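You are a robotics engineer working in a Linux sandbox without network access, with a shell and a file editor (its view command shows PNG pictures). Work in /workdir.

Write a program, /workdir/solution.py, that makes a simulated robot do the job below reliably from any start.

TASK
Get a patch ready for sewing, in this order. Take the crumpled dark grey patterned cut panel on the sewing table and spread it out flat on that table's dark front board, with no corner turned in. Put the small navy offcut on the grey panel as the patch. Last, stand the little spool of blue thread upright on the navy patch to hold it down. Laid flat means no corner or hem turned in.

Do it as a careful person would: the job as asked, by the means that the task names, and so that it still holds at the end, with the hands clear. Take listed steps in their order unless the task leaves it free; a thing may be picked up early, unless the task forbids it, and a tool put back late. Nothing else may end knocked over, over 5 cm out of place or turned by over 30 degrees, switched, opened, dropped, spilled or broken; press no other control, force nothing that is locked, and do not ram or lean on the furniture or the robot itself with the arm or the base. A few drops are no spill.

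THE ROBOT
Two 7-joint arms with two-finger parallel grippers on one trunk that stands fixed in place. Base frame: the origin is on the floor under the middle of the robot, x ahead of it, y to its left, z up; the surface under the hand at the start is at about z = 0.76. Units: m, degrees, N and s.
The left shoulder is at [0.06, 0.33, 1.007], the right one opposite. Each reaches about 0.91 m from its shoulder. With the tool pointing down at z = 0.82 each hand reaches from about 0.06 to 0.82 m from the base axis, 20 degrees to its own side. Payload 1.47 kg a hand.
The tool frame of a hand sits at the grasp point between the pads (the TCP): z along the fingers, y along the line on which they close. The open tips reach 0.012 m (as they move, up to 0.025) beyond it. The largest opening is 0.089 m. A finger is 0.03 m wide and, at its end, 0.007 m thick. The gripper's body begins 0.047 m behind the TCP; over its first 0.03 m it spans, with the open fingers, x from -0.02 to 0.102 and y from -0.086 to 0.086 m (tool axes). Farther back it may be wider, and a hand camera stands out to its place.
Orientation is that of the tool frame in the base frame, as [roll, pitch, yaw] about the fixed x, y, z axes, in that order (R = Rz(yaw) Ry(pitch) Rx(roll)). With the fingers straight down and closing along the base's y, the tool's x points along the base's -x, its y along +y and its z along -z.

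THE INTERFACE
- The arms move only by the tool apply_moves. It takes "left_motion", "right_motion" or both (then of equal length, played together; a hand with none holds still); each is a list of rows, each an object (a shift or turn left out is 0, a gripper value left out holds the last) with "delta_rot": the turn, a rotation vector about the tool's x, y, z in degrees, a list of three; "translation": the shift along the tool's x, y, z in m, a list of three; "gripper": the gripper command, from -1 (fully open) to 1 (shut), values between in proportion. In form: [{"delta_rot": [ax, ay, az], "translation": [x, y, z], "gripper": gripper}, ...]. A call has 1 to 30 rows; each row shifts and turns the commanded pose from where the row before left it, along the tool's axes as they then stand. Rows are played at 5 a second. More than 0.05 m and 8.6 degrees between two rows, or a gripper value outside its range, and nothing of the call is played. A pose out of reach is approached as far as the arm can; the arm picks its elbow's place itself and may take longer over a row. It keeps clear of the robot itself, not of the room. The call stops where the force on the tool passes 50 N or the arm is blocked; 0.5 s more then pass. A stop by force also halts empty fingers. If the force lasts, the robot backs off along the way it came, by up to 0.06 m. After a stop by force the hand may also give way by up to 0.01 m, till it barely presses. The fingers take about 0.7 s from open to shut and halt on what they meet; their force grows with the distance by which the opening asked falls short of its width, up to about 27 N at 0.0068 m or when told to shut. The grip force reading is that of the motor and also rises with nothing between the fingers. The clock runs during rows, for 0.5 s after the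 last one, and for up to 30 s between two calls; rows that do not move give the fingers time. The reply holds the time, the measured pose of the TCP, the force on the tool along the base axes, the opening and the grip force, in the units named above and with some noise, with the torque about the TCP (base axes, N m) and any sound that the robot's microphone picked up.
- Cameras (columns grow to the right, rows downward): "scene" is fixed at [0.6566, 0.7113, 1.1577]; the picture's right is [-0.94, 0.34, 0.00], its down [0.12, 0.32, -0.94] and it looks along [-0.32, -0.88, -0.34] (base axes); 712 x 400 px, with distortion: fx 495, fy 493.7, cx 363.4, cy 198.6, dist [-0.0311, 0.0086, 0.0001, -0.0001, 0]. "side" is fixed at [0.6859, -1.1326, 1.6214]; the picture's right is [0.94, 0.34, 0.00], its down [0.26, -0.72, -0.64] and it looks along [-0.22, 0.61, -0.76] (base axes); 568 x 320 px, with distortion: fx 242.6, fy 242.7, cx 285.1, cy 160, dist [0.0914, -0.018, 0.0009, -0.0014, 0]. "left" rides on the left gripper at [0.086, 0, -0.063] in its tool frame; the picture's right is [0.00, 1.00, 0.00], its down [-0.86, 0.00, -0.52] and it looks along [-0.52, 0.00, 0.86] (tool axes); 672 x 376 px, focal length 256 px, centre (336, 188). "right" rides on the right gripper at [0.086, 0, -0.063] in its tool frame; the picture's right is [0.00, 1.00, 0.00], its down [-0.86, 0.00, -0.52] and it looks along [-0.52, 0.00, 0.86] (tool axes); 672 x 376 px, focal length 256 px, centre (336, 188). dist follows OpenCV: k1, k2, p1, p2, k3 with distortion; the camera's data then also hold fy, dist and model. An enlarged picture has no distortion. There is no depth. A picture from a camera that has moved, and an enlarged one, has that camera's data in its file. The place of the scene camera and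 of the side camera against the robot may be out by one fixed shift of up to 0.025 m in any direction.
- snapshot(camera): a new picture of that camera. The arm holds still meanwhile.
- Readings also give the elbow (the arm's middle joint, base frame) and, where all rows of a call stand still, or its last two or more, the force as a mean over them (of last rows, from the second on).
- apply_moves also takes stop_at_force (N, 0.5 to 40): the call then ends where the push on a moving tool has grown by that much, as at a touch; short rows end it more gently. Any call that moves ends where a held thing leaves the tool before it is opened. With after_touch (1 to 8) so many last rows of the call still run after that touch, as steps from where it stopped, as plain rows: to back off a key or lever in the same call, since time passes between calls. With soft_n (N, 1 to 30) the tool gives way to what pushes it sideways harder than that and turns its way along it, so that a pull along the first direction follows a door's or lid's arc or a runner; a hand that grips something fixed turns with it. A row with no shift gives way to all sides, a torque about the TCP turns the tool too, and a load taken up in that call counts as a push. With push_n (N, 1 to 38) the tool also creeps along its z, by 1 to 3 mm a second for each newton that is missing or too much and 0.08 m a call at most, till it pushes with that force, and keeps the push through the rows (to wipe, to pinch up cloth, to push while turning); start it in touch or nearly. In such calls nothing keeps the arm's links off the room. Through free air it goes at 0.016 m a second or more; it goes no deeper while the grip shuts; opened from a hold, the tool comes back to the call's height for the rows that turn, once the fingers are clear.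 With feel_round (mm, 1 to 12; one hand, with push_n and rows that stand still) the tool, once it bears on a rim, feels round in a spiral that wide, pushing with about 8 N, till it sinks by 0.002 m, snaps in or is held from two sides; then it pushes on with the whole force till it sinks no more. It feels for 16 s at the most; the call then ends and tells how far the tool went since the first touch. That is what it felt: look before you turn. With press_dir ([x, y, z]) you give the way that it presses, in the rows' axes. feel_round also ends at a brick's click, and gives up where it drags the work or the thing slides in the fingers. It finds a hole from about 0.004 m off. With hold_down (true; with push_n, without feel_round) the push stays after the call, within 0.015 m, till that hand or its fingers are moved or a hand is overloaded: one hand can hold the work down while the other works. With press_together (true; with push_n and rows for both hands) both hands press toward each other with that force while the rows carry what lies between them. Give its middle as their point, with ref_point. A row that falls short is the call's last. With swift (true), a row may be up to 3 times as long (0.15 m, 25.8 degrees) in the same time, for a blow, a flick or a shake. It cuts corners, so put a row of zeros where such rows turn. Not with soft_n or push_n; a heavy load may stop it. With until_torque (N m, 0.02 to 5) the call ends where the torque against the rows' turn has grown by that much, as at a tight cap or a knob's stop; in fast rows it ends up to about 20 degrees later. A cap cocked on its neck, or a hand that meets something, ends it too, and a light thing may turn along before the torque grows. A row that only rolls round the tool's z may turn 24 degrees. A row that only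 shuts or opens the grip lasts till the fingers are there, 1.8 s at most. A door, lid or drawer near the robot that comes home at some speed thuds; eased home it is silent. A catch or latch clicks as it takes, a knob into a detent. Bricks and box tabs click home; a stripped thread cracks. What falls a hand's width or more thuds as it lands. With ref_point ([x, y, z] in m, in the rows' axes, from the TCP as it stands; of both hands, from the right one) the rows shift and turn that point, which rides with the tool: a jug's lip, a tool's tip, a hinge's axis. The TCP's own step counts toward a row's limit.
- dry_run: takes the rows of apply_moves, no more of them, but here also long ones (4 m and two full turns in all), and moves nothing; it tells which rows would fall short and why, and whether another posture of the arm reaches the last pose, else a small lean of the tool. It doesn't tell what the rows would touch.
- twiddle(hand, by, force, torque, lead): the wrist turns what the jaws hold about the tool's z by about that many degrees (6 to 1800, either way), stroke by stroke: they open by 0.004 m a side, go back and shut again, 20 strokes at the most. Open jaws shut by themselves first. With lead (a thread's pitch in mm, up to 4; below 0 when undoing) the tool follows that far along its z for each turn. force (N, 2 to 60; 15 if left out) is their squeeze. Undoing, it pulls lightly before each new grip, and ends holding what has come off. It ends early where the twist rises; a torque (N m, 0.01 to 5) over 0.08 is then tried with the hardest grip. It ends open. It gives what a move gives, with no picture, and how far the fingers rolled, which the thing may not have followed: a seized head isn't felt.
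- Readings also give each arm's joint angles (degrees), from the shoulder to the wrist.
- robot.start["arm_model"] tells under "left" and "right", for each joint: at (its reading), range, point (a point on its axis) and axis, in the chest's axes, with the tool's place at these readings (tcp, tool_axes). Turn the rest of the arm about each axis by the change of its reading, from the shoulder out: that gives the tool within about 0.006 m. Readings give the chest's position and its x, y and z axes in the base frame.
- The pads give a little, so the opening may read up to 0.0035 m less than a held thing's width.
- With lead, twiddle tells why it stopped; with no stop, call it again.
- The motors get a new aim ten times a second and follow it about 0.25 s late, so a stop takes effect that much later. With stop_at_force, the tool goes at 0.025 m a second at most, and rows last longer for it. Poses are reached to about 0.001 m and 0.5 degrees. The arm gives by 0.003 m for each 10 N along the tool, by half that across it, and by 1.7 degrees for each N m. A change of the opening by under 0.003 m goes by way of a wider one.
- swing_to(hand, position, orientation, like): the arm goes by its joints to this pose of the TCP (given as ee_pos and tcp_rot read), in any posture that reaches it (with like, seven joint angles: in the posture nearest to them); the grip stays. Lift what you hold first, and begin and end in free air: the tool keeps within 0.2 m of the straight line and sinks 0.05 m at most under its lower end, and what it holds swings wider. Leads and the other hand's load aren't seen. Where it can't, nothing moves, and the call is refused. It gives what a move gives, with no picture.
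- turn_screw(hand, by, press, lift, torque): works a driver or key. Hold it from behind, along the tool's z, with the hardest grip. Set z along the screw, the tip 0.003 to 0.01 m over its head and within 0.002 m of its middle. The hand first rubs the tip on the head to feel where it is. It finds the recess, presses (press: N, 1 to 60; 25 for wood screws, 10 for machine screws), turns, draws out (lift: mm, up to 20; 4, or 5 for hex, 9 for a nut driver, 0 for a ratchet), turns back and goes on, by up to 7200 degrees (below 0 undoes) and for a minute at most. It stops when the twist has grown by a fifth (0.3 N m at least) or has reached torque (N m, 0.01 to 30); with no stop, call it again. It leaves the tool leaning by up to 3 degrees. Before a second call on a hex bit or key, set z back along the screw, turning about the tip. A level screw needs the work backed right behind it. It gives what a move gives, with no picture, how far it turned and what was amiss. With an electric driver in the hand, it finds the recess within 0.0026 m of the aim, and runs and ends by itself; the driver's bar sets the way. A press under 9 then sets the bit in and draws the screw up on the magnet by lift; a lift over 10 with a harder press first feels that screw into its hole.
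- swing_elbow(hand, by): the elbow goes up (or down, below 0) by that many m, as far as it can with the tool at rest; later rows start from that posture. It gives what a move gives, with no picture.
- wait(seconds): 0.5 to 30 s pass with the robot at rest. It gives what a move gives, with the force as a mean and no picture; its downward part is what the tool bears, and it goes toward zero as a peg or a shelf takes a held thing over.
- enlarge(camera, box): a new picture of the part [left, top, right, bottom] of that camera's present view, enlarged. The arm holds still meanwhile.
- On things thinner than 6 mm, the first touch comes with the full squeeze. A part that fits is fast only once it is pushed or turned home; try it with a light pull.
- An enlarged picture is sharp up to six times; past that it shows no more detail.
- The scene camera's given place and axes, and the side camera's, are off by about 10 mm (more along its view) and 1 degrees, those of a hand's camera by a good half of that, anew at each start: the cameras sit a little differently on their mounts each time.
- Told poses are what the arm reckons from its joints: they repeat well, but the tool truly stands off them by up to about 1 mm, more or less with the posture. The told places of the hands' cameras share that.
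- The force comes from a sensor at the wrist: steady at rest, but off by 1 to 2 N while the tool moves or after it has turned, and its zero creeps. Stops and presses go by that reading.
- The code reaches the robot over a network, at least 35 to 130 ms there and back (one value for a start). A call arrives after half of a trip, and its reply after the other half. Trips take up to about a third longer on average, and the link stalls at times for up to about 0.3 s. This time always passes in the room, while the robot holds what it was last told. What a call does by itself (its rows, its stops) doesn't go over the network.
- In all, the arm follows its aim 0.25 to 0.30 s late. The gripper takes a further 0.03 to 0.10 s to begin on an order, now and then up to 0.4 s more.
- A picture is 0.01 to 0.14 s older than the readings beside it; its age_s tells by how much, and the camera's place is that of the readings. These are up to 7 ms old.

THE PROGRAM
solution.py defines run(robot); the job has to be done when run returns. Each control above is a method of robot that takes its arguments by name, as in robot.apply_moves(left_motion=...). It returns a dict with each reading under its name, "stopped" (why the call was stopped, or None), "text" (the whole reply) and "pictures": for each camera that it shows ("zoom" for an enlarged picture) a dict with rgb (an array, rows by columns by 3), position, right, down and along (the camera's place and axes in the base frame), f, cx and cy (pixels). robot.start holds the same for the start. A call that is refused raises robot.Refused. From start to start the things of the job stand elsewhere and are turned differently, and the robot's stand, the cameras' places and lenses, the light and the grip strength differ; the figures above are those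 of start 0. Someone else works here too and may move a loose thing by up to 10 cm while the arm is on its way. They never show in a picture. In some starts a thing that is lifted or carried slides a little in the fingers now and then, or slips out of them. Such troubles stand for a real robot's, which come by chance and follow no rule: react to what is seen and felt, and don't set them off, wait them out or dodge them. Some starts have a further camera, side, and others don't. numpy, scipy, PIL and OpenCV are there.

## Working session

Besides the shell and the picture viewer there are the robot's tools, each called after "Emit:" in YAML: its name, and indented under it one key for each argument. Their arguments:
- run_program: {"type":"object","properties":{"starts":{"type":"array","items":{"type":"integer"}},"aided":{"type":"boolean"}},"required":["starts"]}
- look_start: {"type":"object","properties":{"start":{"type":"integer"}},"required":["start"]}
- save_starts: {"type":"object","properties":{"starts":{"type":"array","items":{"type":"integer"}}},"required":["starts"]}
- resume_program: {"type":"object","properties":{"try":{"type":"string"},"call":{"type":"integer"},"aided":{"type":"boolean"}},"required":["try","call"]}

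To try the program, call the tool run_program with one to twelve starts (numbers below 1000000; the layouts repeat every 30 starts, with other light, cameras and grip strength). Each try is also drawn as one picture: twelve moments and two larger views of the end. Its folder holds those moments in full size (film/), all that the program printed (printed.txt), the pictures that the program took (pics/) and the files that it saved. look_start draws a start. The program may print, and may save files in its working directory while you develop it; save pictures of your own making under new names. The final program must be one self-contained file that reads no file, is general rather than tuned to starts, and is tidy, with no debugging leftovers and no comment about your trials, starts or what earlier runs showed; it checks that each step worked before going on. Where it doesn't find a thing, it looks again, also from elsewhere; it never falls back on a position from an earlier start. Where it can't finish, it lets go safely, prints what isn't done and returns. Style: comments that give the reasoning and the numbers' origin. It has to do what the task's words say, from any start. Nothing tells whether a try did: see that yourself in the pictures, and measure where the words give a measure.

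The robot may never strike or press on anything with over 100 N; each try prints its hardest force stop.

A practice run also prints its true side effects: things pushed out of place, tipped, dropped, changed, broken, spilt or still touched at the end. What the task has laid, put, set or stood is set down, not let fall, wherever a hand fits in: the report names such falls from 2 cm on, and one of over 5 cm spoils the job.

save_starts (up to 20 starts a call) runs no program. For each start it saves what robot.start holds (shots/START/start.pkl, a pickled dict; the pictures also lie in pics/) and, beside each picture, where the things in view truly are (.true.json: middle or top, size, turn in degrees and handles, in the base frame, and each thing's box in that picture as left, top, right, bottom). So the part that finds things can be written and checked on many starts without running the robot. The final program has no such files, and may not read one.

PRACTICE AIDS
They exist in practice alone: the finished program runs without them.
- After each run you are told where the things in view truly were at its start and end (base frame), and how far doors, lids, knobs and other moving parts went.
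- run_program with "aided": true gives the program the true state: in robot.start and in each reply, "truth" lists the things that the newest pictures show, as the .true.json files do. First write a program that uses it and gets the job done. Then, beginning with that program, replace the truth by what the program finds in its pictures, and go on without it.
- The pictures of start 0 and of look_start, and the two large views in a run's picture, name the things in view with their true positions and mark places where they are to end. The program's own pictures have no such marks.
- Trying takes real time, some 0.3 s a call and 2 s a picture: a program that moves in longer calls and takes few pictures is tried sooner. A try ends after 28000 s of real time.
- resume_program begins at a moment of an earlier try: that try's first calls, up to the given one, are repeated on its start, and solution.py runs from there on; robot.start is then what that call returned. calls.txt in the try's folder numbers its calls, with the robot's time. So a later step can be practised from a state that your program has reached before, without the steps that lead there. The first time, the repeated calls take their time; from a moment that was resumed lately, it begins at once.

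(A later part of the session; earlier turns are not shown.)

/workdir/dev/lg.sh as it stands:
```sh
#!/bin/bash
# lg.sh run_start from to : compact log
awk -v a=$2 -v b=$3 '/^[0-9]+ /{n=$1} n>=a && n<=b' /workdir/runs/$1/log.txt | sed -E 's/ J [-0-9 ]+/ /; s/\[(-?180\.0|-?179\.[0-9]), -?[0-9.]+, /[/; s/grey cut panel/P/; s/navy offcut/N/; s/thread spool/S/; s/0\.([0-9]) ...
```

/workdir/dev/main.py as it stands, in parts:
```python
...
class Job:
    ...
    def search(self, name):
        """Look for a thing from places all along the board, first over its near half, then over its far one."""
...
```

Emit:
run_program:
  starts: [29,12,3,19,26,17]
  aided: true

```text
start 29: the program ran to its end; ended at 121 s after 81 calls; force stops 0; side effects: none; picture: runs/015_start29/film.png
truly, at the start (base frame, m): grey cut panel middle [0.632, 0.181, 0.769], its own corners [[0.555, 0.232, 0.76], [0.55, 0.13, 0.76], [0.703, 0.134, 0.76], [0.715, 0.215, 0.761]], 59% lying open; dark front board top [0.405, -0.36, 0.76], turned -90.0 degrees; navy offcut middle [0.43, -0.242, 0.761], its own corners [[0.391, -0.214, 0.76], [0.399, -0.273, 0.761], [0.468, -0.271, 0.76], [0.46, -0.213, 0.767]], 100% lying open; thread spool middle [0.275, -0.271, 0.781], turned -150.0 degrees; left needle tension knob middle [0.658, -0.403, 1.031], turned to 90.0 degrees (shut 0.0, open 180.0); phone connector middle [0.603, 0.251, 0.763], turned -90.0 degrees; middle needle tension knob middle [0.658, -0.425, 0.979], turned to 90.0 degrees (shut 0.0, open 180.0); oil filler lid middle [0.736, -0.285, 1.058], turned to -0.0 degrees (shut 0.0, open 110.0); pair of shorts middle [0.69, 0.036, 0.773], its own corners (two of the hem, then the upper outer ends) [[0.513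, 0.15, 0.762], [0.526, -0.105, 0.763], [0.86, -0.028, 0.792], [0.862, 0.124, 0.778]], the middle of its top edge [0.857, 0.046, 0.768], 67% lying open; phone middle [0.655, -0.224, 0.818], turned 90.0 degrees; right needle tension knob middle [0.664, -0.445, 0.936], turned to 90.0 degrees (shut 0.0, open 180.0); small printed cut panel middle [0.735, 0.107, 0.768], its own corners [[0.666, 0.161, 0.791], [0.652, 0.056, 0.76], [0.805, 0.064, 0.761], [0.806, 0.187, 0.773]], 60% lying open; large thread cone middle [0.737, 0.352, 1.004], turned -90.0 degrees; thread spool middle [0.355, -0.48, 0.781], turned -90.0 degrees; spreader tension knob middle [0.663, -0.458, 0.889], turned to 90.0 degrees (shut 0.0, open 180.0); needle bar middle [0.738, -0.152, 0.883], slid to 0.0 (shut 0.0, open 0.018)
truly, at the end (base frame, m): grey cut panel middle [0.387, 0.115, 0.761], its own corners [[0.304, 0.191, 0.762], [0.303, 0.046, 0.763], [0.469, 0.039, 0.763], [0.468, 0.183, 0.761]], 100% lying open; dark front board top [0.405, -0.36, 0.76], turned -90.0 degrees; navy offcut middle [0.39, 0.113, 0.762], its own corners [[0.349, 0.138, 0.763], [0.361, 0.08, 0.762], [0.429, 0.087, 0.761], [0.419, 0.146, 0.762]], 100% lying open; thread spool middle [0.39, 0.111, 0.783], turned -152.0 degrees; phone connector middle [0.603, 0.251, 0.763], turned -90.0 degrees; pair of shorts middle [0.69, 0.036, 0.773], its own corners (two of the hem, then the upper outer ends) [[0.511, 0.149, 0.762], [0.526, -0.105, 0.763], [0.86, -0.028, 0.792], [0.862, 0.124, 0.778]], the middle of its top edge [0.857, 0.046, 0.768], 68% lying open; small printed cut panel middle [0.735, 0.109, 0.767], its own corners [[0.655, 0.179, 0.763], [0.652, 0.056, 0.76], [0.805, 0.064, 0.761], [0.808, 0.186, 0.774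]], 64% lying open; large thread cone middle [0.737, 0.352, 1.004], turned -90.0 degrees; charging cable middle [0.758, 0.25, 0.799]; red cut panel middle [0.671, 0.446, 0.77], its own corners [[0.588, 0.49, 0.76], [0.602, 0.322, 0.76], [0.739, 0.411, 0.796], [0.751, 0.545, 0.76]], 54% lying open; presser foot middle [0.747, -0.152, 0.853], slid to -0.0 (shut 0.0, open 0.008); phone middle [0.655, -0.224, 0.818], turned 90.0 degrees
truly, parts that move: left needle tension knob turns from 0 (shut) to 180 (open) degrees: 90 at the start, 90 to 90 on the way, 90 at the end; middle needle tension knob turns from 0 (shut) to 180 (open) degrees: 90 at the start, 90 to 90 on the way, 90 at the end; oil filler lid turns from 0 (shut) to 110 (open) degrees: -0 at the start, -0 to -0 on the way, -0 at the end; right needle tension knob turns from 0 (shut) to 180 (open) degrees: 90 at the start, 90 to 90 on the way, 90 at the end; spreader tension knob turns from 0 (shut) to 180 (open) degrees: 90 at the start, 90 to 90 on the way, 90 at the end; needle bar slides from 0 (shut) to 18 (open) mm: 0 at the start, 0 to 0 on the way, 0 at the end; looper tension knob turns from 0 (shut) to 180 (open) degrees: 90 at the start, 90 to 90 on the way, 90 at the end; looper cover door turns from 0 (shut) to 80 (open) degrees: -0 at the start, -0 to -0 on the way, -0 at the end
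Done: the panel lies flat on the board, the patch on it, and the spool stands on the patch.

start 12: the program ran to its end; ended at 243 s after 156 calls; force stops 0; side effects: none; picture: runs/015_start12/film.png
truly, at the start (base frame, m): grey cut panel middle [0.632, 0.181, 0.769], its own corners [[0.555, 0.232, 0.76], [0.55, 0.13, 0.76], [0.703, 0.134, 0.76], [0.715, 0.215, 0.761]], 59% lying open; dark front board top [0.405, -0.36, 0.76], turned -90.0 degrees; navy offcut middle [0.43, -0.242, 0.761], its own corners [[0.391, -0.214, 0.76], [0.399, -0.273, 0.761], [0.468, -0.271, 0.76], [0.46, -0.213, 0.767]], 100% lying open; thread spool middle [0.295, -0.014, 0.781], turned 95.0 degrees; thread spool middle [0.355, -0.16, 0.781], turned -90.0 degrees; left needle tension knob middle [0.658, -0.403, 1.031], turned to 90.0 degrees (shut 0.0, open 180.0); oil filler lid middle [0.736, -0.285, 1.058], turned to -0.0 degrees (shut 0.0, open 110.0); phone middle [0.655, -0.224, 0.818], turned 90.0 degrees; phone connector middle [0.603, 0.251, 0.763], turned -90.0 degrees; foot pressure knob middle [0.752, -0.149, 1.074], turned to 90.0 degrees (shut 0.0, open 180.0); middle needle tension knob middle [0.658, -0.425, 0.979], turned to 90.0 degrees (shut 0.0, open 180.0); needle bar middle [0.738, -0.152, 0.883], slid to 0.0 (shut 0.0, open 0.018); large thread cone middle [0.737, 0.352, 1.004], turned -90.0 degrees; right needle tension knob middle [0.664, -0.445, 0.936], turned to 90.0 degrees (shut 0.0, open 180.0); looper cover door middle [0.676, -0.346, 0.812], turned to -0.0 degrees (shut 0.0, open 80.0); presser foot middle [0.747, -0.152, 0.853], slid to -0.0 (shut 0.0, open 0.008)
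truly, at the end (base frame, m): grey cut panel middle [0.399, 0.101, 0.761], its own corners [[0.288, 0.079, 0.76], [0.405, -0.005, 0.77], [0.508, 0.121, 0.763], [0.392, 0.207, 0.76]], 100% lying open; dark front board top [0.405, -0.36, 0.76], turned -90.0 degrees; navy offcut middle [0.396, 0.098, 0.762], its own corners [[0.349, 0.093, 0.763], [0.394, 0.055, 0.767], [0.443, 0.104, 0.762], [0.398, 0.143, 0.761]], 100% lying open; thread spool middle [0.395, 0.094, 0.783], turned 99.0 degrees; phone connector middle [0.603, 0.251, 0.763], turned -89.0 degrees; thread spool middle [0.355, -0.16, 0.781], turned -90.0 degrees; pair of shorts middle [0.69, 0.036, 0.773], its own corners (two of the hem, then the upper outer ends) [[0.512, 0.15, 0.762], [0.526, -0.105, 0.763], [0.86, -0.028, 0.792], [0.862, 0.124, 0.778]], the middle of its top edge [0.857, 0.046, 0.768], 68% lying open; small printed cut panel middle [0.735, 0.109, 0.767], its own corners [[0.655, 0.179, 0.763], [0.652, 0.056, 0.76], [0.805, 0.064, 0.761], [0.808, 0.186, 0.774]], 64% lying open; large thread cone middle [0.737, 0.352, 1.004], turned -90.0 degrees; charging cable middle [0.759, 0.247, 0.796]; needle bar middle [0.738, -0.152, 0.883], slid to 0.0 (shut 0.0, open 0.018); red cut panel middle [0.671, 0.446, 0.77], its own corners [[0.588, 0.49, 0.76], [0.602, 0.322, 0.76], [0.739, 0.411, 0.796], [0.751, 0.545, 0.76]], 54% lying open; narrow printed cut panel middle [0.781, 0.009, 0.77], its own corners [[0.703, 0.082, 0.769], [0.73, -0.062, 0.785], [0.855, -0.039, 0.791], [0.832, 0.067, 0.783]], 57% lying open; presser foot middle [0.747, -0.152, 0.853], slid to -0.0 (shut 0.0, open 0.008); phone middle [0.655, -0.224, 0.818], turned 90.0 degrees
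truly, parts that move: left needle tension knob turns from 0 (shut) to 180 (open) degrees: 90 at the start, 90 to 90 on the way, 90 at the end; oil filler lid turns from 0 (shut) to 110 (open) degrees: -0 at the start, -0 to -0 on the way, -0 at the end; foot pressure knob turns from 0 (shut) to 180 (open) degrees: 90 at the start, 90 to 90 on the way, 90 at the end; middle needle tension knob turns from 0 (shut) to 180 (open) degrees: 90 at the start, 90 to 90 on the way, 90 at the end; needle bar slides from 0 (shut) to 18 (open) mm: 0 at the start, 0 to 0 on the way, 0 at the end; right needle tension knob turns from 0 (shut) to 180 (open) degrees: 90 at the start, 90 to 90 on the way, 90 at the end; looper cover door turns from 0 (shut) to 80 (open) degrees: -0 at the start, -0 to -0 on the way, -0 at the end; presser foot slides from 0 (shut) to 8 (open) mm: -0 at the start, -0 to -0 on the way, -0 at the end
Done: the panel lies flat on the board, the patch on it, and the spool stands on the patch.

start 3: the program ran to its end; ended at 126 s after 82 calls; force stops 0; side effects: none; picture: runs/015_start3/film.png
truly, at the start (base frame, m): grey cut panel middle [0.582, 0.131, 0.769], its own corners [[0.505, 0.182, 0.76], [0.5, 0.08, 0.76], [0.653, 0.084, 0.76], [0.665, 0.165, 0.761]], 59% lying open; dark front board top [0.355, -0.41, 0.76], turned -90.0 degrees; navy offcut middle [0.38, -0.292, 0.761], its own corners [[0.341, -0.264, 0.76], [0.349, -0.323, 0.761], [0.418, -0.321, 0.76], [0.41, -0.263, 0.767]], 100% lying open; thread spool middle [0.368, -0.223, 0.781], turned -114.0 degrees; left needle tension knob middle [0.608, -0.453, 1.031], turned to 90.0 degrees (shut 0.0, open 180.0); middle needle tension knob middle [0.608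, -0.475, 0.979], turned to 90.0 degrees (shut 0.0, open 180.0); oil filler lid middle [0.686, -0.335, 1.058], turned to -0.0 degrees (shut 0.0, open 110.0); right needle tension knob middle [0.614, -0.495, 0.936], turned to 90.0 degrees (shut 0.0, open 180.0); phone middle [0.605, -0.274, 0.818], turned 90.0 degrees; foot pressure knob middle [0.702, -0.199, 1.074], turned to 90.0 degrees (shut 0.0, open 180.0); spreader tension knob middle [0.613, -0.508, 0.889], turned to 90.0 degrees (shut 0.0, open 180.0); thread spool middle [0.305, -0.225, 0.781], turned -90.0 degrees; looper cover door middle [0.626, -0.396, 0.812], turned to -0.0 degrees (shut 0.0, open 80.0); looper tension knob middle [0.604, -0.515, 0.851], turned to 90.0 degrees (shut 0.0, open 180.0); needle bar middle [0.688, -0.202, 0.883], slid to 0.0 (shut 0.0, open 0.018); folded steel cover middle [0.593, -0.378, 0.764], turned -90.0 degrees
truly, at the end (base frame, m): grey cut panel middle [0.345, 0.07, 0.761], its own corners [[0.249, 0.13, 0.76], [0.275, -0.014, 0.762], [0.438, 0.011, 0.763], [0.413, 0.153, 0.76]], 100% lying open; dark front board top [0.355, -0.41, 0.76], turned -90.0 degrees; navy offcut middle [0.338, 0.067, 0.762], its own corners [[0.292, 0.081, 0.762], [0.32, 0.028, 0.766], [0.383, 0.053, 0.762], [0.357, 0.106, 0.768]], 100% lying open; thread spool middle [0.337, 0.07, 0.783], turned -117.0 degrees; phone connector middle [0.553, 0.201, 0.763], turned -89.0 degrees; pair of shorts middle [0.64, -0.014, 0.773], its own corners (two of the hem, then the upper outer ends) [[0.462, 0.099, 0.762], [0.475, -0.155, 0.763], [0.81, -0.078, 0.792], [0.812, 0.074, 0.778]], the middle of its top edge [0.807, -0.004, 0.768], 68% lying open; large thread cone middle [0.687, 0.302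, 1.004], turned -90.0 degrees; thread spool middle [0.305, -0.225, 0.781], turned -90.0 degrees; small printed cut panel middle [0.685, 0.059, 0.767], its own corners [[0.605, 0.128, 0.763], [0.602, 0.006, 0.76], [0.755, 0.014, 0.761], [0.758, 0.136, 0.774]], 64% lying open; red cut panel middle [0.621, 0.396, 0.77], its own corners [[0.538, 0.44, 0.76], [0.552, 0.272, 0.76], [0.689, 0.362, 0.796], [0.701, 0.495, 0.76]], 54% lying open; charging cable middle [0.709, 0.197, 0.796]; narrow printed cut panel middle [0.731, -0.041, 0.77], its own corners [[0.653, 0.032, 0.769], [0.68, -0.112, 0.785], [0.805, -0.089, 0.791], [0.782, 0.017, 0.783]], 57% lying open; foot pressure knob middle [0.702, -0.199, 1.074], turned to 90.0 degrees (shut 0.0, open 180.0); presser foot middle [0.697, -0.202, 0.853], slid to -0.0 (shut 0.0, open 0.008); phone middle [0.605, -0.274, 0.818], turned 90.0 degrees; mottled offcut middle [0.704, 0.312, 0.772], its own corners [[0.639, 0.345, 0.76], [0.637, 0.276, 0.766], [0.757, 0.276, 0.795], [0.759, 0.372, 0.762]], 54% lying open
truly, parts that move: left needle tension knob turns from 0 (shut) to 180 (open) degrees: 90 at the start, 90 to 90 on the way, 90 at the end; middle needle tension knob turns from 0 (shut) to 180 (open) degrees: 90 at the start, 90 to 90 on the way, 90 at the end; oil filler lid turns from 0 (shut) to 110 (open) degrees: -0 at the start, -0 to -0 on the way, -0 at the end; right needle tension knob turns from 0 (shut) to 180 (open) degrees: 90 at the start, 90 to 90 on the way, 90 at the end; foot pressure knob turns from 0 (shut) to 180 (open) degrees: 90 at the start, 90 to 90 on the way, 90 at the end; spreader tension knob turns from 0 (shut) to 180 (open) degrees: 90 at the start, 90 to 90 on the way, 90 at the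 end; looper cover door turns from 0 (shut) to 80 (open) degrees: -0 at the start, -0 to -0 on the way, -0 at the end; looper tension knob turns from 0 (shut) to 180 (open) degrees: 90 at the start, 90 to 90 on the way, 90 at the end
Done: the panel lies flat on the board, the patch on it, and the spool stands on the patch.

start 19: the program ran to its end; ended at 151 s after 95 calls; force stops 0; side effects: none; picture: runs/015_start19/film.png
truly, at the start (base frame, m): grey cut panel middle [0.632, 0.131, 0.769], its own corners [[0.555, 0.182, 0.76], [0.55, 0.08, 0.76], [0.703, 0.084, 0.76], [0.715, 0.165, 0.761]], 59% lying open; dark front board top [0.405, -0.41, 0.76], turned -90.0 degrees; navy offcut middle [0.43, -0.292, 0.761], its own corners [[0.391, -0.264, 0.76], [0.399, -0.323, 0.761], [0.468, -0.321, 0.76], [0.46, -0.263, 0.767]], 100% lying open; thread spool middle [0.49, 0.177, 0.781], turned -88.0 degrees; thread spool middle [0.355, -0.168, 0.781], turned -90.0 degrees; left needle tension knob middle [0.658, -0.453, 1.031], turned to 90.0 degrees (shut 0.0, open 180.0); middle needle tension knob middle [0.658, -0.475, 0.979], turned to 90.0 degrees (shut 0.0, open 180.0); oil filler lid middle [0.736, -0.335, 1.058], turned to -0.0 degrees (shut 0.0, open 110.0); phone middle [0.655, -0.274, 0.818], turned 90.0 degrees; foot pressure knob middle [0.752, -0.199, 1.074], turned to 90.0 degrees (shut 0.0, open 180.0); right needle tension knob middle [0.664, -0.495, 0.936], turned to 90.0 degrees (shut 0.0, open 180.0); needle bar middle [0.738, -0.202, 0.883], slid to 0.0 (shut 0.0, open 0.018); looper cover door middle [0.676, -0.396, 0.812], turned to -0.0 degrees (shut 0.0, open 80.0); phone connector middle [0.603, 0.201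, 0.763], turned -90.0 degrees; spreader tension knob middle [0.663, -0.508, 0.889], turned to 90.0 degrees (shut 0.0, open 180.0); folded steel cover middle [0.643, -0.378, 0.764], turned -90.0 degrees
truly, at the end (base frame, m): grey cut panel middle [0.386, 0.067, 0.761], its own corners [[0.291, 0.128, 0.76], [0.315, -0.017, 0.762], [0.479, 0.007, 0.763], [0.455, 0.149, 0.76]], 100% lying open; dark front board top [0.405, -0.41, 0.76], turned -90.0 degrees; navy offcut middle [0.388, 0.067, 0.762], its own corners [[0.349, 0.095, 0.765], [0.356, 0.037, 0.766], [0.426, 0.038, 0.764], [0.419, 0.097, 0.762]], 100% lying open; thread spool middle [0.388, 0.067, 0.783], turned -88.0 degrees; thread spool middle [0.355, -0.168, 0.781], turned -90.0 degrees; phone connector middle [0.603, 0.201, 0.763], turned -89.0 degrees; pair of shorts middle [0.69, -0.014, 0.773], its own corners (two of the hem, then the upper outer ends) [[0.512, 0.099, 0.762], [0.525, -0.155, 0.763], [0.86, -0.078, 0.792], [0.862, 0.074, 0.778]], the middle of its top edge [0.857, -0.004, 0.768], 68% lying open; small printed cut panel middle [0.735, 0.059, 0.767], its own corners [[0.655, 0.129, 0.762], [0.652, 0.006, 0.76], [0.805, 0.014, 0.761], [0.808, 0.136, 0.774]], 64% lying open; large thread cone middle [0.737, 0.302, 1.004], turned -90.0 degrees; charging cable middle [0.759, 0.197, 0.796]; red cut panel middle [0.671, 0.396, 0.77], its own corners [[0.588, 0.44, 0.76], [0.602, 0.272, 0.76], [0.739, 0.361, 0.796], [0.751, 0.495, 0.76]], 54% lying open; needle bar middle [0.738, -0.202, 0.883], slid to 0.0 (shut 0.0, open 0.018); narrow printed cut panel middle [0.781, -0.041, 0.77], its own corners [[0.703, 0.032, 0.769], [0.73, -0.112, 0.785], [0.855, -0.089, 0.791], [0.832, 0.017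, 0.783]], 57% lying open; foot pressure knob middle [0.752, -0.199, 1.074], turned to 90.0 degrees (shut 0.0, open 180.0); presser foot middle [0.747, -0.202, 0.853], slid to -0.0 (shut 0.0, open 0.008); phone middle [0.655, -0.274, 0.818], turned 90.0 degrees
truly, parts that move: left needle tension knob turns from 0 (shut) to 180 (open) degrees: 90 at the start, 90 to 90 on the way, 90 at the end; middle needle tension knob turns from 0 (shut) to 180 (open) degrees: 90 at the start, 90 to 90 on the way, 90 at the end; oil filler lid turns from 0 (shut) to 110 (open) degrees: -0 at the start, -0 to -0 on the way, -0 at the end; foot pressure knob turns from 0 (shut) to 180 (open) degrees: 90 at the start, 90 to 90 on the way, 90 at the end; right needle tension knob turns from 0 (shut) to 180 (open) degrees: 90 at the start, 90 to 90 on the way, 90 at the end; needle bar slides from 0 (shut) to 18 (open) mm: 0 at the start, 0 to 0 on the way, 0 at the end; looper cover door turns from 0 (shut) to 80 (open) degrees: -0 at the start, -0 to -0 on the way, -0 at the end; spreader tension knob turns from 0 (shut) to 180 (open) degrees: 90 at the start, 90 to 90 on the way, 90 at the end
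Done: the panel lies flat on the board, the patch on it, and the spool stands on the patch.

start 26: the program ran to its end; ended at 147 s after 99 calls; force stops 0; side effects: none; picture: runs/015_start26/film.png
truly, at the start (base frame, m): grey cut panel middle [0.682, 0.131, 0.769], its own corners [[0.605, 0.182, 0.76], [0.6, 0.08, 0.76], [0.753, 0.084, 0.76], [0.765, 0.165, 0.761]], 59% lying open; dark front board top [0.455, -0.41, 0.76], turned -90.0 degrees; navy offcut middle [0.48, -0.292, 0.761], its own corners [[0.441, -0.264, 0.76], [0.449, -0.323, 0.761], [0.518, -0.321, 0.76], [0.51, -0.263, 0.767]], 100% lying open; thread spool middle [0.384, -0.327, 0.781], turned 141.0 degrees; thread spool middle [0.405, -0.269, 0.781], turned -90.0 degrees; left needle tension knob middle [0.708, -0.453, 1.031], turned to 90.0 degrees (shut 0.0, open 180.0); middle needle tension knob middle [0.708, -0.475, 0.979], turned to 90.0 degrees (shut 0.0, open 180.0); oil filler lid middle [0.786, -0.335, 1.058], turned to -0.0 degrees (shut 0.0, open 110.0); right needle tension knob middle [0.714, -0.495, 0.936], turned to 90.0 degrees (shut 0.0, open 180.0); phone middle [0.705, -0.274, 0.818], turned 90.0 degrees; phone connector middle [0.653, 0.201, 0.763], turned -90.0 degrees
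truly, at the end (base frame, m): grey cut panel middle [0.434, 0.069, 0.761], its own corners [[0.354, 0.148, 0.76], [0.347, 0.004, 0.762], [0.512, -0.01, 0.763], [0.517, 0.134, 0.76]], 99% lying open; dark front board top [0.455, -0.41, 0.76], turned -90.0 degrees; navy offcut middle [0.436, 0.069, 0.762], its own corners [[0.397, 0.097, 0.763], [0.405, 0.038, 0.764], [0.474, 0.041, 0.761], [0.467, 0.1, 0.762]], 100% lying open; thread spool middle [0.435, 0.068, 0.783], turned 145.0 degrees; phone connector middle [0.653, 0.201, 0.763], turned -90.0 degrees; pair of shorts middle [0.74, -0.014, 0.773], its own corners (two of the hem, then the upper outer ends) [[0.562, 0.1, 0.762], [0.575, -0.155, 0.763], [0.91, -0.078, 0.792], [0.912, 0.074, 0.778]], the middle of its top edge [0.907, -0.004, 0.768], 68% lying open; small printed cut panel middle [0.785, 0.059, 0.767], its own corners [[0.705, 0.128, 0.763], [0.702, 0.006, 0.76], [0.855, 0.014, 0.761], [0.858, 0.136, 0.773]], 64% lying open; thread spool middle [0.405, -0.269, 0.781], turned -90.0 degrees; large thread cone middle [0.787, 0.302, 1.004], turned -90.0 degrees; charging cable middle [0.808, 0.2, 0.799]; narrow printed cut panel middle [0.831, -0.041, 0.77], its own corners [[0.753, 0.032, 0.769], [0.78, -0.112, 0.785], [0.905, -0.089, 0.791], [0.882, 0.017, 0.783]], 56% lying open; foot pressure knob middle [0.802, -0.199, 1.074], turned to 90.0 degrees (shut 0.0, open 180.0)
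truly, parts that move: left needle tension knob turns from 0 (shut) to 180 (open) degrees: 90 at the start, 90 to 90 on the way, 90 at the end; middle needle tension knob turns from 0 (shut) to 180 (open) degrees: 90 at the start, 90 to 90 on the way, 90 at the end; oil filler lid turns from 0 (shut) to 110 (open) degrees: -0 at the start, -0 to -0 on the way, -0 at the end; right needle tension knob turns from 0 (shut) to 180 (open) degrees: 90 at the start, 90 to 90 on the way, 90 at the end; spreader tension knob turns from 0 (shut) to 180 (open) degrees: 90 at the start, 90 to 90 on the way, 90 at the end; looper tension knob turns from 0 (shut) to 180 (open) degrees: 90 at the start, 90 to 90 on the way, 90 at the end; looper cover door turns from 0 (shut) to 80 (open) degrees: -0 at the start, -0 to -0 on the way, -0 at the end; needle bar slides from 0 (shut) to 18 (open) mm: 0 at the start, 0 to 0 on the way, 0 at the end
Done: the panel lies flat on the board, the patch on it, and the spool stands on the patch.

start 17: the program ran to its end; ended at 148 s after 97 calls; force stops 0; side effects: none; picture: runs/015_start17/film.png
truly, at the start (base frame, m): grey cut panel middle [0.682, 0.081, 0.769], its own corners [[0.605, 0.132, 0.76], [0.6, 0.03, 0.76], [0.753, 0.034, 0.76], [0.765, 0.115, 0.761]], 59% lying open; dark front board top [0.455, -0.46, 0.76], turned -90.0 degrees; navy offcut middle [0.48, -0.342, 0.761], its own corners [[0.441, -0.314, 0.76], [0.449, -0.373, 0.761], [0.518, -0.371, 0.76], [0.51, -0.313, 0.767]], 100% lying open; thread spool middle [0.57, -0.411, 0.781], turned 8.0 degrees; phone connector middle [0.653, 0.151, 0.763], turned -90.0 degrees; pair of shorts middle [0.74, -0.064, 0.773], its own corners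 (two of the hem, then the upper outer ends) [[0.563, 0.05, 0.762], [0.575, -0.205, 0.763], [0.91, -0.128, 0.792], [0.912, 0.024, 0.778]], the middle of its top edge [0.907, -0.054, 0.768], 67% lying open; thread spool middle [0.504, -0.41, 0.781], turned -90.0 degrees; small printed cut panel middle [0.785, 0.007, 0.768], its own corners [[0.716, 0.061, 0.791], [0.702, -0.044, 0.76], [0.855, -0.036, 0.761], [0.856, 0.087, 0.773]], 60% lying open; large thread cone middle [0.787, 0.252, 1.004], turned -90.0 degrees; charging cable middle [0.808, 0.15, 0.799]; left needle tension knob middle [0.708, -0.503, 1.031], turned to 90.0 degrees (shut 0.0, open 180.0); needle bar middle [0.788, -0.252, 0.883], slid to 0.0 (shut 0.0, open 0.018); narrow printed cut panel middle [0.831, -0.091, 0.77], its own corners [[0.753, -0.018, 0.769], [0.78, -0.162, 0.785], [0.905, -0.139, 0.791], [0.882, -0.033, 0.783]], 56% lying open; presser foot middle [0.797, -0.252, 0.853], slid to -0.0 (shut 0.0, open 0.008); phone middle [0.705, -0.324, 0.818], turned 90.0 degrees; middle needle tension knob middle [0.708, -0.525, 0.979], turned to 90.0 degrees (shut 0.0, open 180.0)
truly, at the end (base frame, m): grey cut panel middle [0.428, 0.014, 0.761], its own corners [[0.329, 0.067, 0.76], [0.364, -0.074, 0.763], [0.526, -0.037, 0.762], [0.489, 0.103, 0.761]], 100% lying open; dark front board top [0.455, -0.46, 0.76], turned -90.0 degrees; navy offcut middle [0.431, 0.016, 0.762], its own corners [[0.39, 0.04, 0.763], [0.403, -0.018, 0.764], [0.472, -0.008, 0.761], [0.458, 0.05, 0.763]], 100% lying open; thread spool middle [0.429, 0.018, 0.783], turned 7.0 degrees; phone connector middle [0.653, 0.151, 0.763], turned -89.0 degrees; pair of shorts middle [0.74, -0.064, 0.773], its own corners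 (two of the hem, then the upper outer ends) [[0.562, 0.049, 0.762], [0.575, -0.205, 0.763], [0.91, -0.128, 0.792], [0.912, 0.024, 0.778]], the middle of its top edge [0.907, -0.054, 0.768], 68% lying open; small printed cut panel middle [0.785, 0.009, 0.767], its own corners [[0.705, 0.079, 0.763], [0.702, -0.044, 0.76], [0.855, -0.036, 0.761], [0.858, 0.086, 0.774]], 64% lying open; large thread cone middle [0.787, 0.252, 1.004], turned -90.0 degrees; charging cable middle [0.809, 0.147, 0.796]; needle bar middle [0.788, -0.252, 0.883], slid to 0.0 (shut 0.0, open 0.018); narrow printed cut panel middle [0.831, -0.091, 0.77], its own corners [[0.753, -0.018, 0.769], [0.78, -0.162, 0.785], [0.905, -0.139, 0.791], [0.882, -0.033, 0.783]], 57% lying open; phone middle [0.705, -0.324, 0.818], turned 90.0 degrees; presser foot middle [0.797, -0.252, 0.853], slid to -0.0 (shut 0.0, open 0.008)
truly, parts that move: left needle tension knob turns from 0 (shut) to 180 (open) degrees: 90 at the start, 90 to 90 on the way, 90 at the end; needle bar slides from 0 (shut) to 18 (open) mm: 0 at the start, 0 to 0 on the way, 0 at the end; presser foot slides from 0 (shut) to 8 (open) mm: -0 at the start, -0 to -0 on the way, -0 at the end; middle needle tension knob turns from 0 (shut) to 180 (open) degrees: 90 at the start, 90 to 90 on the way, 90 at the end; looper cover door turns from 0 (shut) to 80 (open) degrees: -0 at the start, -0 to -0 on the way, -0 at the end; right needle tension knob turns from 0 (shut) to 180 (open) degrees: 90 at the start, 90 to 90 on the way, 90 at the end; oil filler lid turns from 0 (shut) to 110 (open) degrees: -0 at the start, -0 to -0 on the way, -0 at the end; spreader tension knob turns from 0 (shut) to 180 (open) degrees: 90 at the start, 90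 to 90 on the way, 90 at the end
Done: the panel lies flat on the board, the patch on it, and the spool stands on the patch.
```

```bash
cd /workdir && cat > dev/see.py <<'E'
"""see.py run_start [from]: each look beside the truth then"""
import sys,re,ast
for r in sys.argv[1].split(','):
    print('==',r); T={}; n=0; lo=int(sys.argv[2]) if len(sys.argv)>2 else 19
    for l in open(f'/workdir/runs/{r}/log.txt'):
        m=re.match(r'(\d+) ',l)
        if m: n=int(m[1]); h=l.split()[2][0]
        if m and n>=lo and re.search('stopped|short|heard|sound',l) and not l.rstrip().endswith(': touch'): print('  !!',re.sub(r' J [-0-9 ]+',' ',l.rstrip())[:260])
        if 'TRUE' in l: t=ast.literal_eval(l.split('TRUE')[1].strip()); T[t[0][0]]=t
        if 'SEE' in l and n>=lo:
            s=re.sub(r'red_spool [^;]*;? ?','',l.strip()[4:]); s=re.sub(r'0\.(\d)',r'.\1',s); s=re.sub(r' +',' ',s).replace('share ','').replace('gaps ','').replace('None fit ','')
            print(n,h,s,'|',*(f'{k}={T[k][3]},{T[k][4]}' for k,w in (('g','panel'),('n','offcut')) if k in T and w in s))
E
python3 dev/see.py 015_start12,015_start26,015_start17,015_start29
```

```text
== 015_start12
21 l panel [.626 .185] .479 [1.4 7.7 3.3 .3] | g=0.59,0.787
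34 l panel [.39 .184] .875 [2.2 .4 1.6 4.7]; spool [ .2955 -.0163] .86 | g=0.86,0.787
42 l panel [.396 .121] 1.019 [1.4 .9 1.5 1.4]; spool [ .2955 -.016 ] .88 | g=1.0,0.766
45 r offcut [ .432 -.244] .989 [2.8 1.1 .2 1.1];  | n=1.0,0.767
60 r offcut [.393 .12 ] 1.005 [1.1 1. 1.9 1.8]; panel [.395 .118] 1.024 [1. 1.1 1.2 .2] | g=1.0,0.766 n=1.0,0.767
62 r spool [ .2977 -.0152] .92 |
79 r offcut [.419 .153] .921 [2. 1.3 1.2 1.5]; panel [.428 .158] .808 [1.2 1.9 .4 1.5]; spool [.3917 .119 ] .93 | g=0.82,0.791 n=0.98,0.772
81 r offcut [.419 .152] .945 [1. 1.4 1.6 1.7]; panel [.427 .156] .835 [1.5 2.3 1. .2]; spool [.391 .1181] .82 | g=0.82,0.791 n=0.98,0.772
84 l offcut [.419 .155] .835 [1. 3.7 1.3 1.6]; spool [.3895 .1198] .89 | n=0.98,0.772
97 l offcut [ .404 -.005] .978 [2.1 2.6 2.3 2.9]; panel [.409 .005] .873 [1.6 .1 4.4 1.8]; spool [ .4039 -.0614] .84 | g=0.87,0.792 n=1.0,0.768
105 l offcut [.342 .055] .992 [1.6 1.7 2.9 2.2]; spool [ .4043 -.0621] .92 | n=1.0,0.767
107 l offcut [.342 .055] .991 [1.6 2.3 2.9 2.7]; spool [ .4035 -.0616] .87 | n=1.0,0.767
109 l offcut [.343 .055] .979 [2.3 2.2 2.7 2.2]; panel [.347 .055] 1.029 [2.9 2.1 2.3 1.5]; spool [ .4047 -.0619] .93 | g=1.0,0.771 n=1.0,0.767
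117 l offcut [.391 .103] .988 [2. 2.9 2.8 2.7]; panel [.395 .102] 1.033 [1.8 1.8 2.7 1. ]; spool [ .4039 -.0624] .90 | g=1.0,0.77 n=1.0,0.767
120 r offcut [.394 .104] 1.032 [3.2 2.2 2.8 2.7] | n=1.0,0.767
135 r offcut [.397 .096] 1.025 [2.5 2.9 2.7 2.9]; panel [.4 .099] 1.030 [1. 1. 2.3 1.1]; spool [ .4052 -.0639] .89 | g=1.0,0.77 n=1.0,0.765
137 r offcut [.398 .099] 1.038 [3.6 3.6 1.6 4.7]; spool [ .4063 -.0616] .92 | n=1.0,0.765
152 r offcut [.397 .096] 1.034 [2. 3.6 3.5 2. ]; panel [.4 .099] 1.033 [1. 1.5 1.2 1.4]; spool [.3968 .0921] .95 | g=1.0,0.77 n=1.0,0.767
154 r offcut [.397 .096] 1.043 [2.3 3.2 2.1 2.5]; panel [.4 .099] 1.032 [1.5 1.1 2.2 1.7]; spool [.3963 .092 ] .96 | g=1.0,0.77 n=1.0,0.767
== 015_start26
21 l panel [.68 .136] .519 [2.4 6.8 3.8 .9] | g=0.59,0.787
34 l panel [.438 .128] .868 [1.3 1.2 3.1 1.3] | g=0.86,0.787
42 l panel [.433 .073] 1.003 [.7 1.5 .7 1.4] | g=0.99,0.767
45 r offcut [ .478 -.293] .946 [2.1 1.1 1. 1.1];  | n=1.0,0.767
60 r offcut [.435 .069] .988 [1.8 1. 2. 1.9]; panel [.433 .068] 1.007 [1.2 2. 1.2 .7] | g=0.99,0.767 n=1.0,0.764
62 r spool [ .3828 -.3263] .90 |
78 r offcut [.435 .068] .995 [1.8 1.6 1.8 1.6]; spool [ .416 -.0529] .92 | n=1.0,0.764
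80 r spool [ .4172 -.0534] .91 |
95 r offcut [.435 .069] 1.002 [2.1 1.4 1.7 1.3]; panel [.433 .068] 1.008 [.8 1.6 1. 1.3]; spool [.4347 .068 ] .90 | g=0.99,0.767 n=1.0,0.764
97 r offcut [.435 .069] 1.003 [1.8 1. 1.7 2. ]; panel [.433 .068] 1.006 [1.1 1.6 .9 1.3]; spool [.4345 .0683] .88 | g=0.99,0.767 n=1.0,0.764
== 015_start17
21 l panel [.679 .084] .499 [1.4 5.1 3.8 .7] | g=0.59,0.787
34 l panel [.438 .072] .640 [3.8 1.3 1.5 4. ] | g=0.64,0.789
42 l panel [.453 .015] .875 [1.6 .4 1.7 2.4] | g=0.86,0.787
50 l panel [.426 .029] .894 [.7 .8 1.5 2. ] | g=0.87,0.78
58 l panel [.429 .015] .991 [3.6 1.2 2.4 1.3] | g=0.98,0.771
61 r offcut [ .481 -.342] .997 [2.3 1.2 1.1 .5]; spool [ .5735 -.4129] .85 | n=1.0,0.767
76 r offcut [.431 .016] 1.038 [2.3 1.4 2.2 2. ]; panel [.428 .014] 1.032 [2. 1.8 2.2 1. ] | g=1.0,0.764 n=1.0,0.765
78 r spool [ .5716 -.4116] .90 |
93 r offcut [.431 .016] 1.054 [2.7 1.2 2.2 1.1]; panel [.429 .015] 1.033 [2.9 .8 1.4 1.2]; spool [.4307 .0178] .90 | g=1.0,0.764 n=1.0,0.765
95 r offcut [.431 .016] 1.070 [2.5 1.1 1.7 1.2]; panel [.429 .015] 1.037 [1.6 .7 2.8 1.1]; spool [.4308 .0179] .92 | g=1.0,0.764 n=1.0,0.765
== 015_start29
21 l panel [.629 .185] .499 [2.4 6.8 3.2 .9] | g=0.59,0.787
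34 l panel [.39 .174] .823 [1.5 1.7 5.5 1.2] | g=0.82,0.788
42 l panel [.386 .116] 1.002 [1.1 1. 1.1 1.2] | g=1.0,0.767
45 r offcut [ .429 -.243] .951 [2.7 1.1 1.3 .4] | n=1.0,0.767
60 r offcut [.389 .113] 1.022 [3.5 1.6 2.3 1.3]; panel [.387 .114] .999 [.6 1.1 1. 1.3] | g=1.0,0.766 n=1.0,0.763
62 r spool [ .2748 -.2709] .89 |
77 r offcut [.389 .113] 1.021 [3.2 1.1 1.6 .7]; panel [.387 .114] .997 [1. 1.4 2.3 .6]; spool [.39 .1103] .92 | g=1.0,0.765 n=1.0,0.763
79 r offcut [.389 .113] 1.026 [3.4 .8 2.3 .9]; panel [.387 .115] .999 [.9 1.8 .6 1.1]; spool [.3908 .1101] .90 | g=1.0,0.765 n=1.0,0.763
```

```bash
cd /workdir && dev/lg.sh 015_start12 64 78 200| grep -v "'N'"; echo; dev/lg.sh 015_start26 64 77 160| grep -v -E "'[NP]'"; python3 dev/rv.py 015:12:65,67,70 015:26:65,67,70,71
```

```text
64 11.4 r [.2978,-.0153,.7965] [179.9] F -.2 gap .0521 .1 {'stop_at_force': 5} 
65 snapshot right
66 112.2 r [.2977,-.0154,.7965] [179.9] F .2 gap .0273 28.1 
      TRUE ['S',[.295,-.015,.782],0]
67 snapshot right
68 113.6 r [.2982,-.0152,.8108] [179.9] F -.1 gap .0273 28.2 
      TRUE ['S',[.295,-.015,.795],0]
69 114.6 r [.3053,-.0046,.8114] [179.9] F -.3 gap .0273 27.7 
      TRUE ['S',[.302,-.004,.795],0]
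70 snapshot right
71 116.0 r [.3052,-.0043,.8238] [179.9] F -.2 gap .0276 27.7 
      TRUE ['S',[.302,-.004,.782],0]
72 118.0 r [.3929,.1206,.8235] [179.9] F .4 gap .0276 27.7 
      TRUE ['P',[.421,.153,.765],[[.336,.226,.76],[.381,.122,.783],[.489,.068,.763],[.501,.213,.76]],.81,.79]
      TRUE ['S',[.39,.121,.782],0]
73 119.1 r [.3929,.1204,.8235] [179.9] F .7 gap .0276 27.8 {'stop_at_force': 2.5} stopped in row 2 (right hand): touch
      TRUE ['P',[.421,.153,.765],[[.336,.226,.76],[.381,.122,.783],[.489,.068,.763],[.501,.213,.76]],.82,.79]
      TRUE ['S',[.39,.12,.782],0]
74 12.1 r [.393,.1206,.8235] [179.9] F .2 gap .0276 27.6 {'stop_at_force': 2.5} stopped in row 2 (right hand): touch
      TRUE ['P',[.421,.153,.765],[[.336,.227,.76],[.38,.122,.783],[.489,.068,.763],[.501,.213,.76]],.82,.791]
75 121.2 r [.393,.1207,.8235] [179.9] F .3 gap .0276 27.8 {'stop_at_force': 2.5} stopped in row 2 (right hand): touch
      TRUE ['P',[.421,.153,.765],[[.336,.227,.76],[.38,.121,.783],[.489,.068,.763],[.501,.213,.76]],.82,.791]
76 123.0 r [.3929,.1205,.8231] [179.9] F -.1 gap .0515 .1 
      TRUE ['S',[.39,.121,.781],0]
77 124.3 r [.3924,.1199,.8601] [179.9] F .0 gap .0515 .0 
78 125.7 r [.4234,.1201,.9504] [179.8] F -.1 gap .0887 .0 

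64 105.1 r [.3828,-.3257,.7966] [99.9] F .1 gap .052 .1 {'stop_at_force': 5} 
65 snapshot right
66 106.9 r [.3828,-.3258,.7966] [99.9] F -.3 gap .0272 27.4 
      TRUE ['S',[.383,-.327,.782],0]
67 snapshot right
68 108.2 r [.3825,-.3256,.8106] [10.0] F -.8 gap .0272 27.7 
      TRUE ['S',[.383,-.327,.796],0]
69 109.8 r [.4902,-.345,.8118] [10.0] F -.1 gap .0272 28.0 
      TRUE ['S',[.49,-.345,.782],0]
70 112.9 r [.4173,-.051,.8104] [10.1] F 2.2 gap .0272 27.7 
      TRUE ['S',[.417,-.052,.782],1]
71 snapshot right
72 114.0 r [.4171,-.0517,.8104] [10.1] F 1.4 gap .0272 28.0 {'stop_at_force': 2.5} stopped in row 2 (right hand): touch
      TRUE ['S',[.417,-.053,.782],1]
73 115.0 r [.4178,-.0515,.8105] [10.1] F .6 gap .0272 27.6 {'stop_at_force': 2.5} stopped in row 2 (right hand): touch
      TRUE ['S',[.418,-.053,.782],1]
74 116.0 r [.418,-.0513,.8105] [10.1] F .3 gap .0272 27.5 {'stop_at_force': 2.5} stopped in row 2 (right hand): touch
      TRUE ['S',[.418,-.052,.782],0]
75 117.6 r [.4179,-.0518,.8105] [10.1] F .8 gap .052 .0 
      TRUE ['S',[.418,-.053,.781],0]
76 119.0 r [.4174,-.0517,.8601] [10.1] F .1 gap .052 .1 
77 122.2 r [.4484,-.0512,.9496] [-18.0] F -.1 gap .0888 .1 
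```

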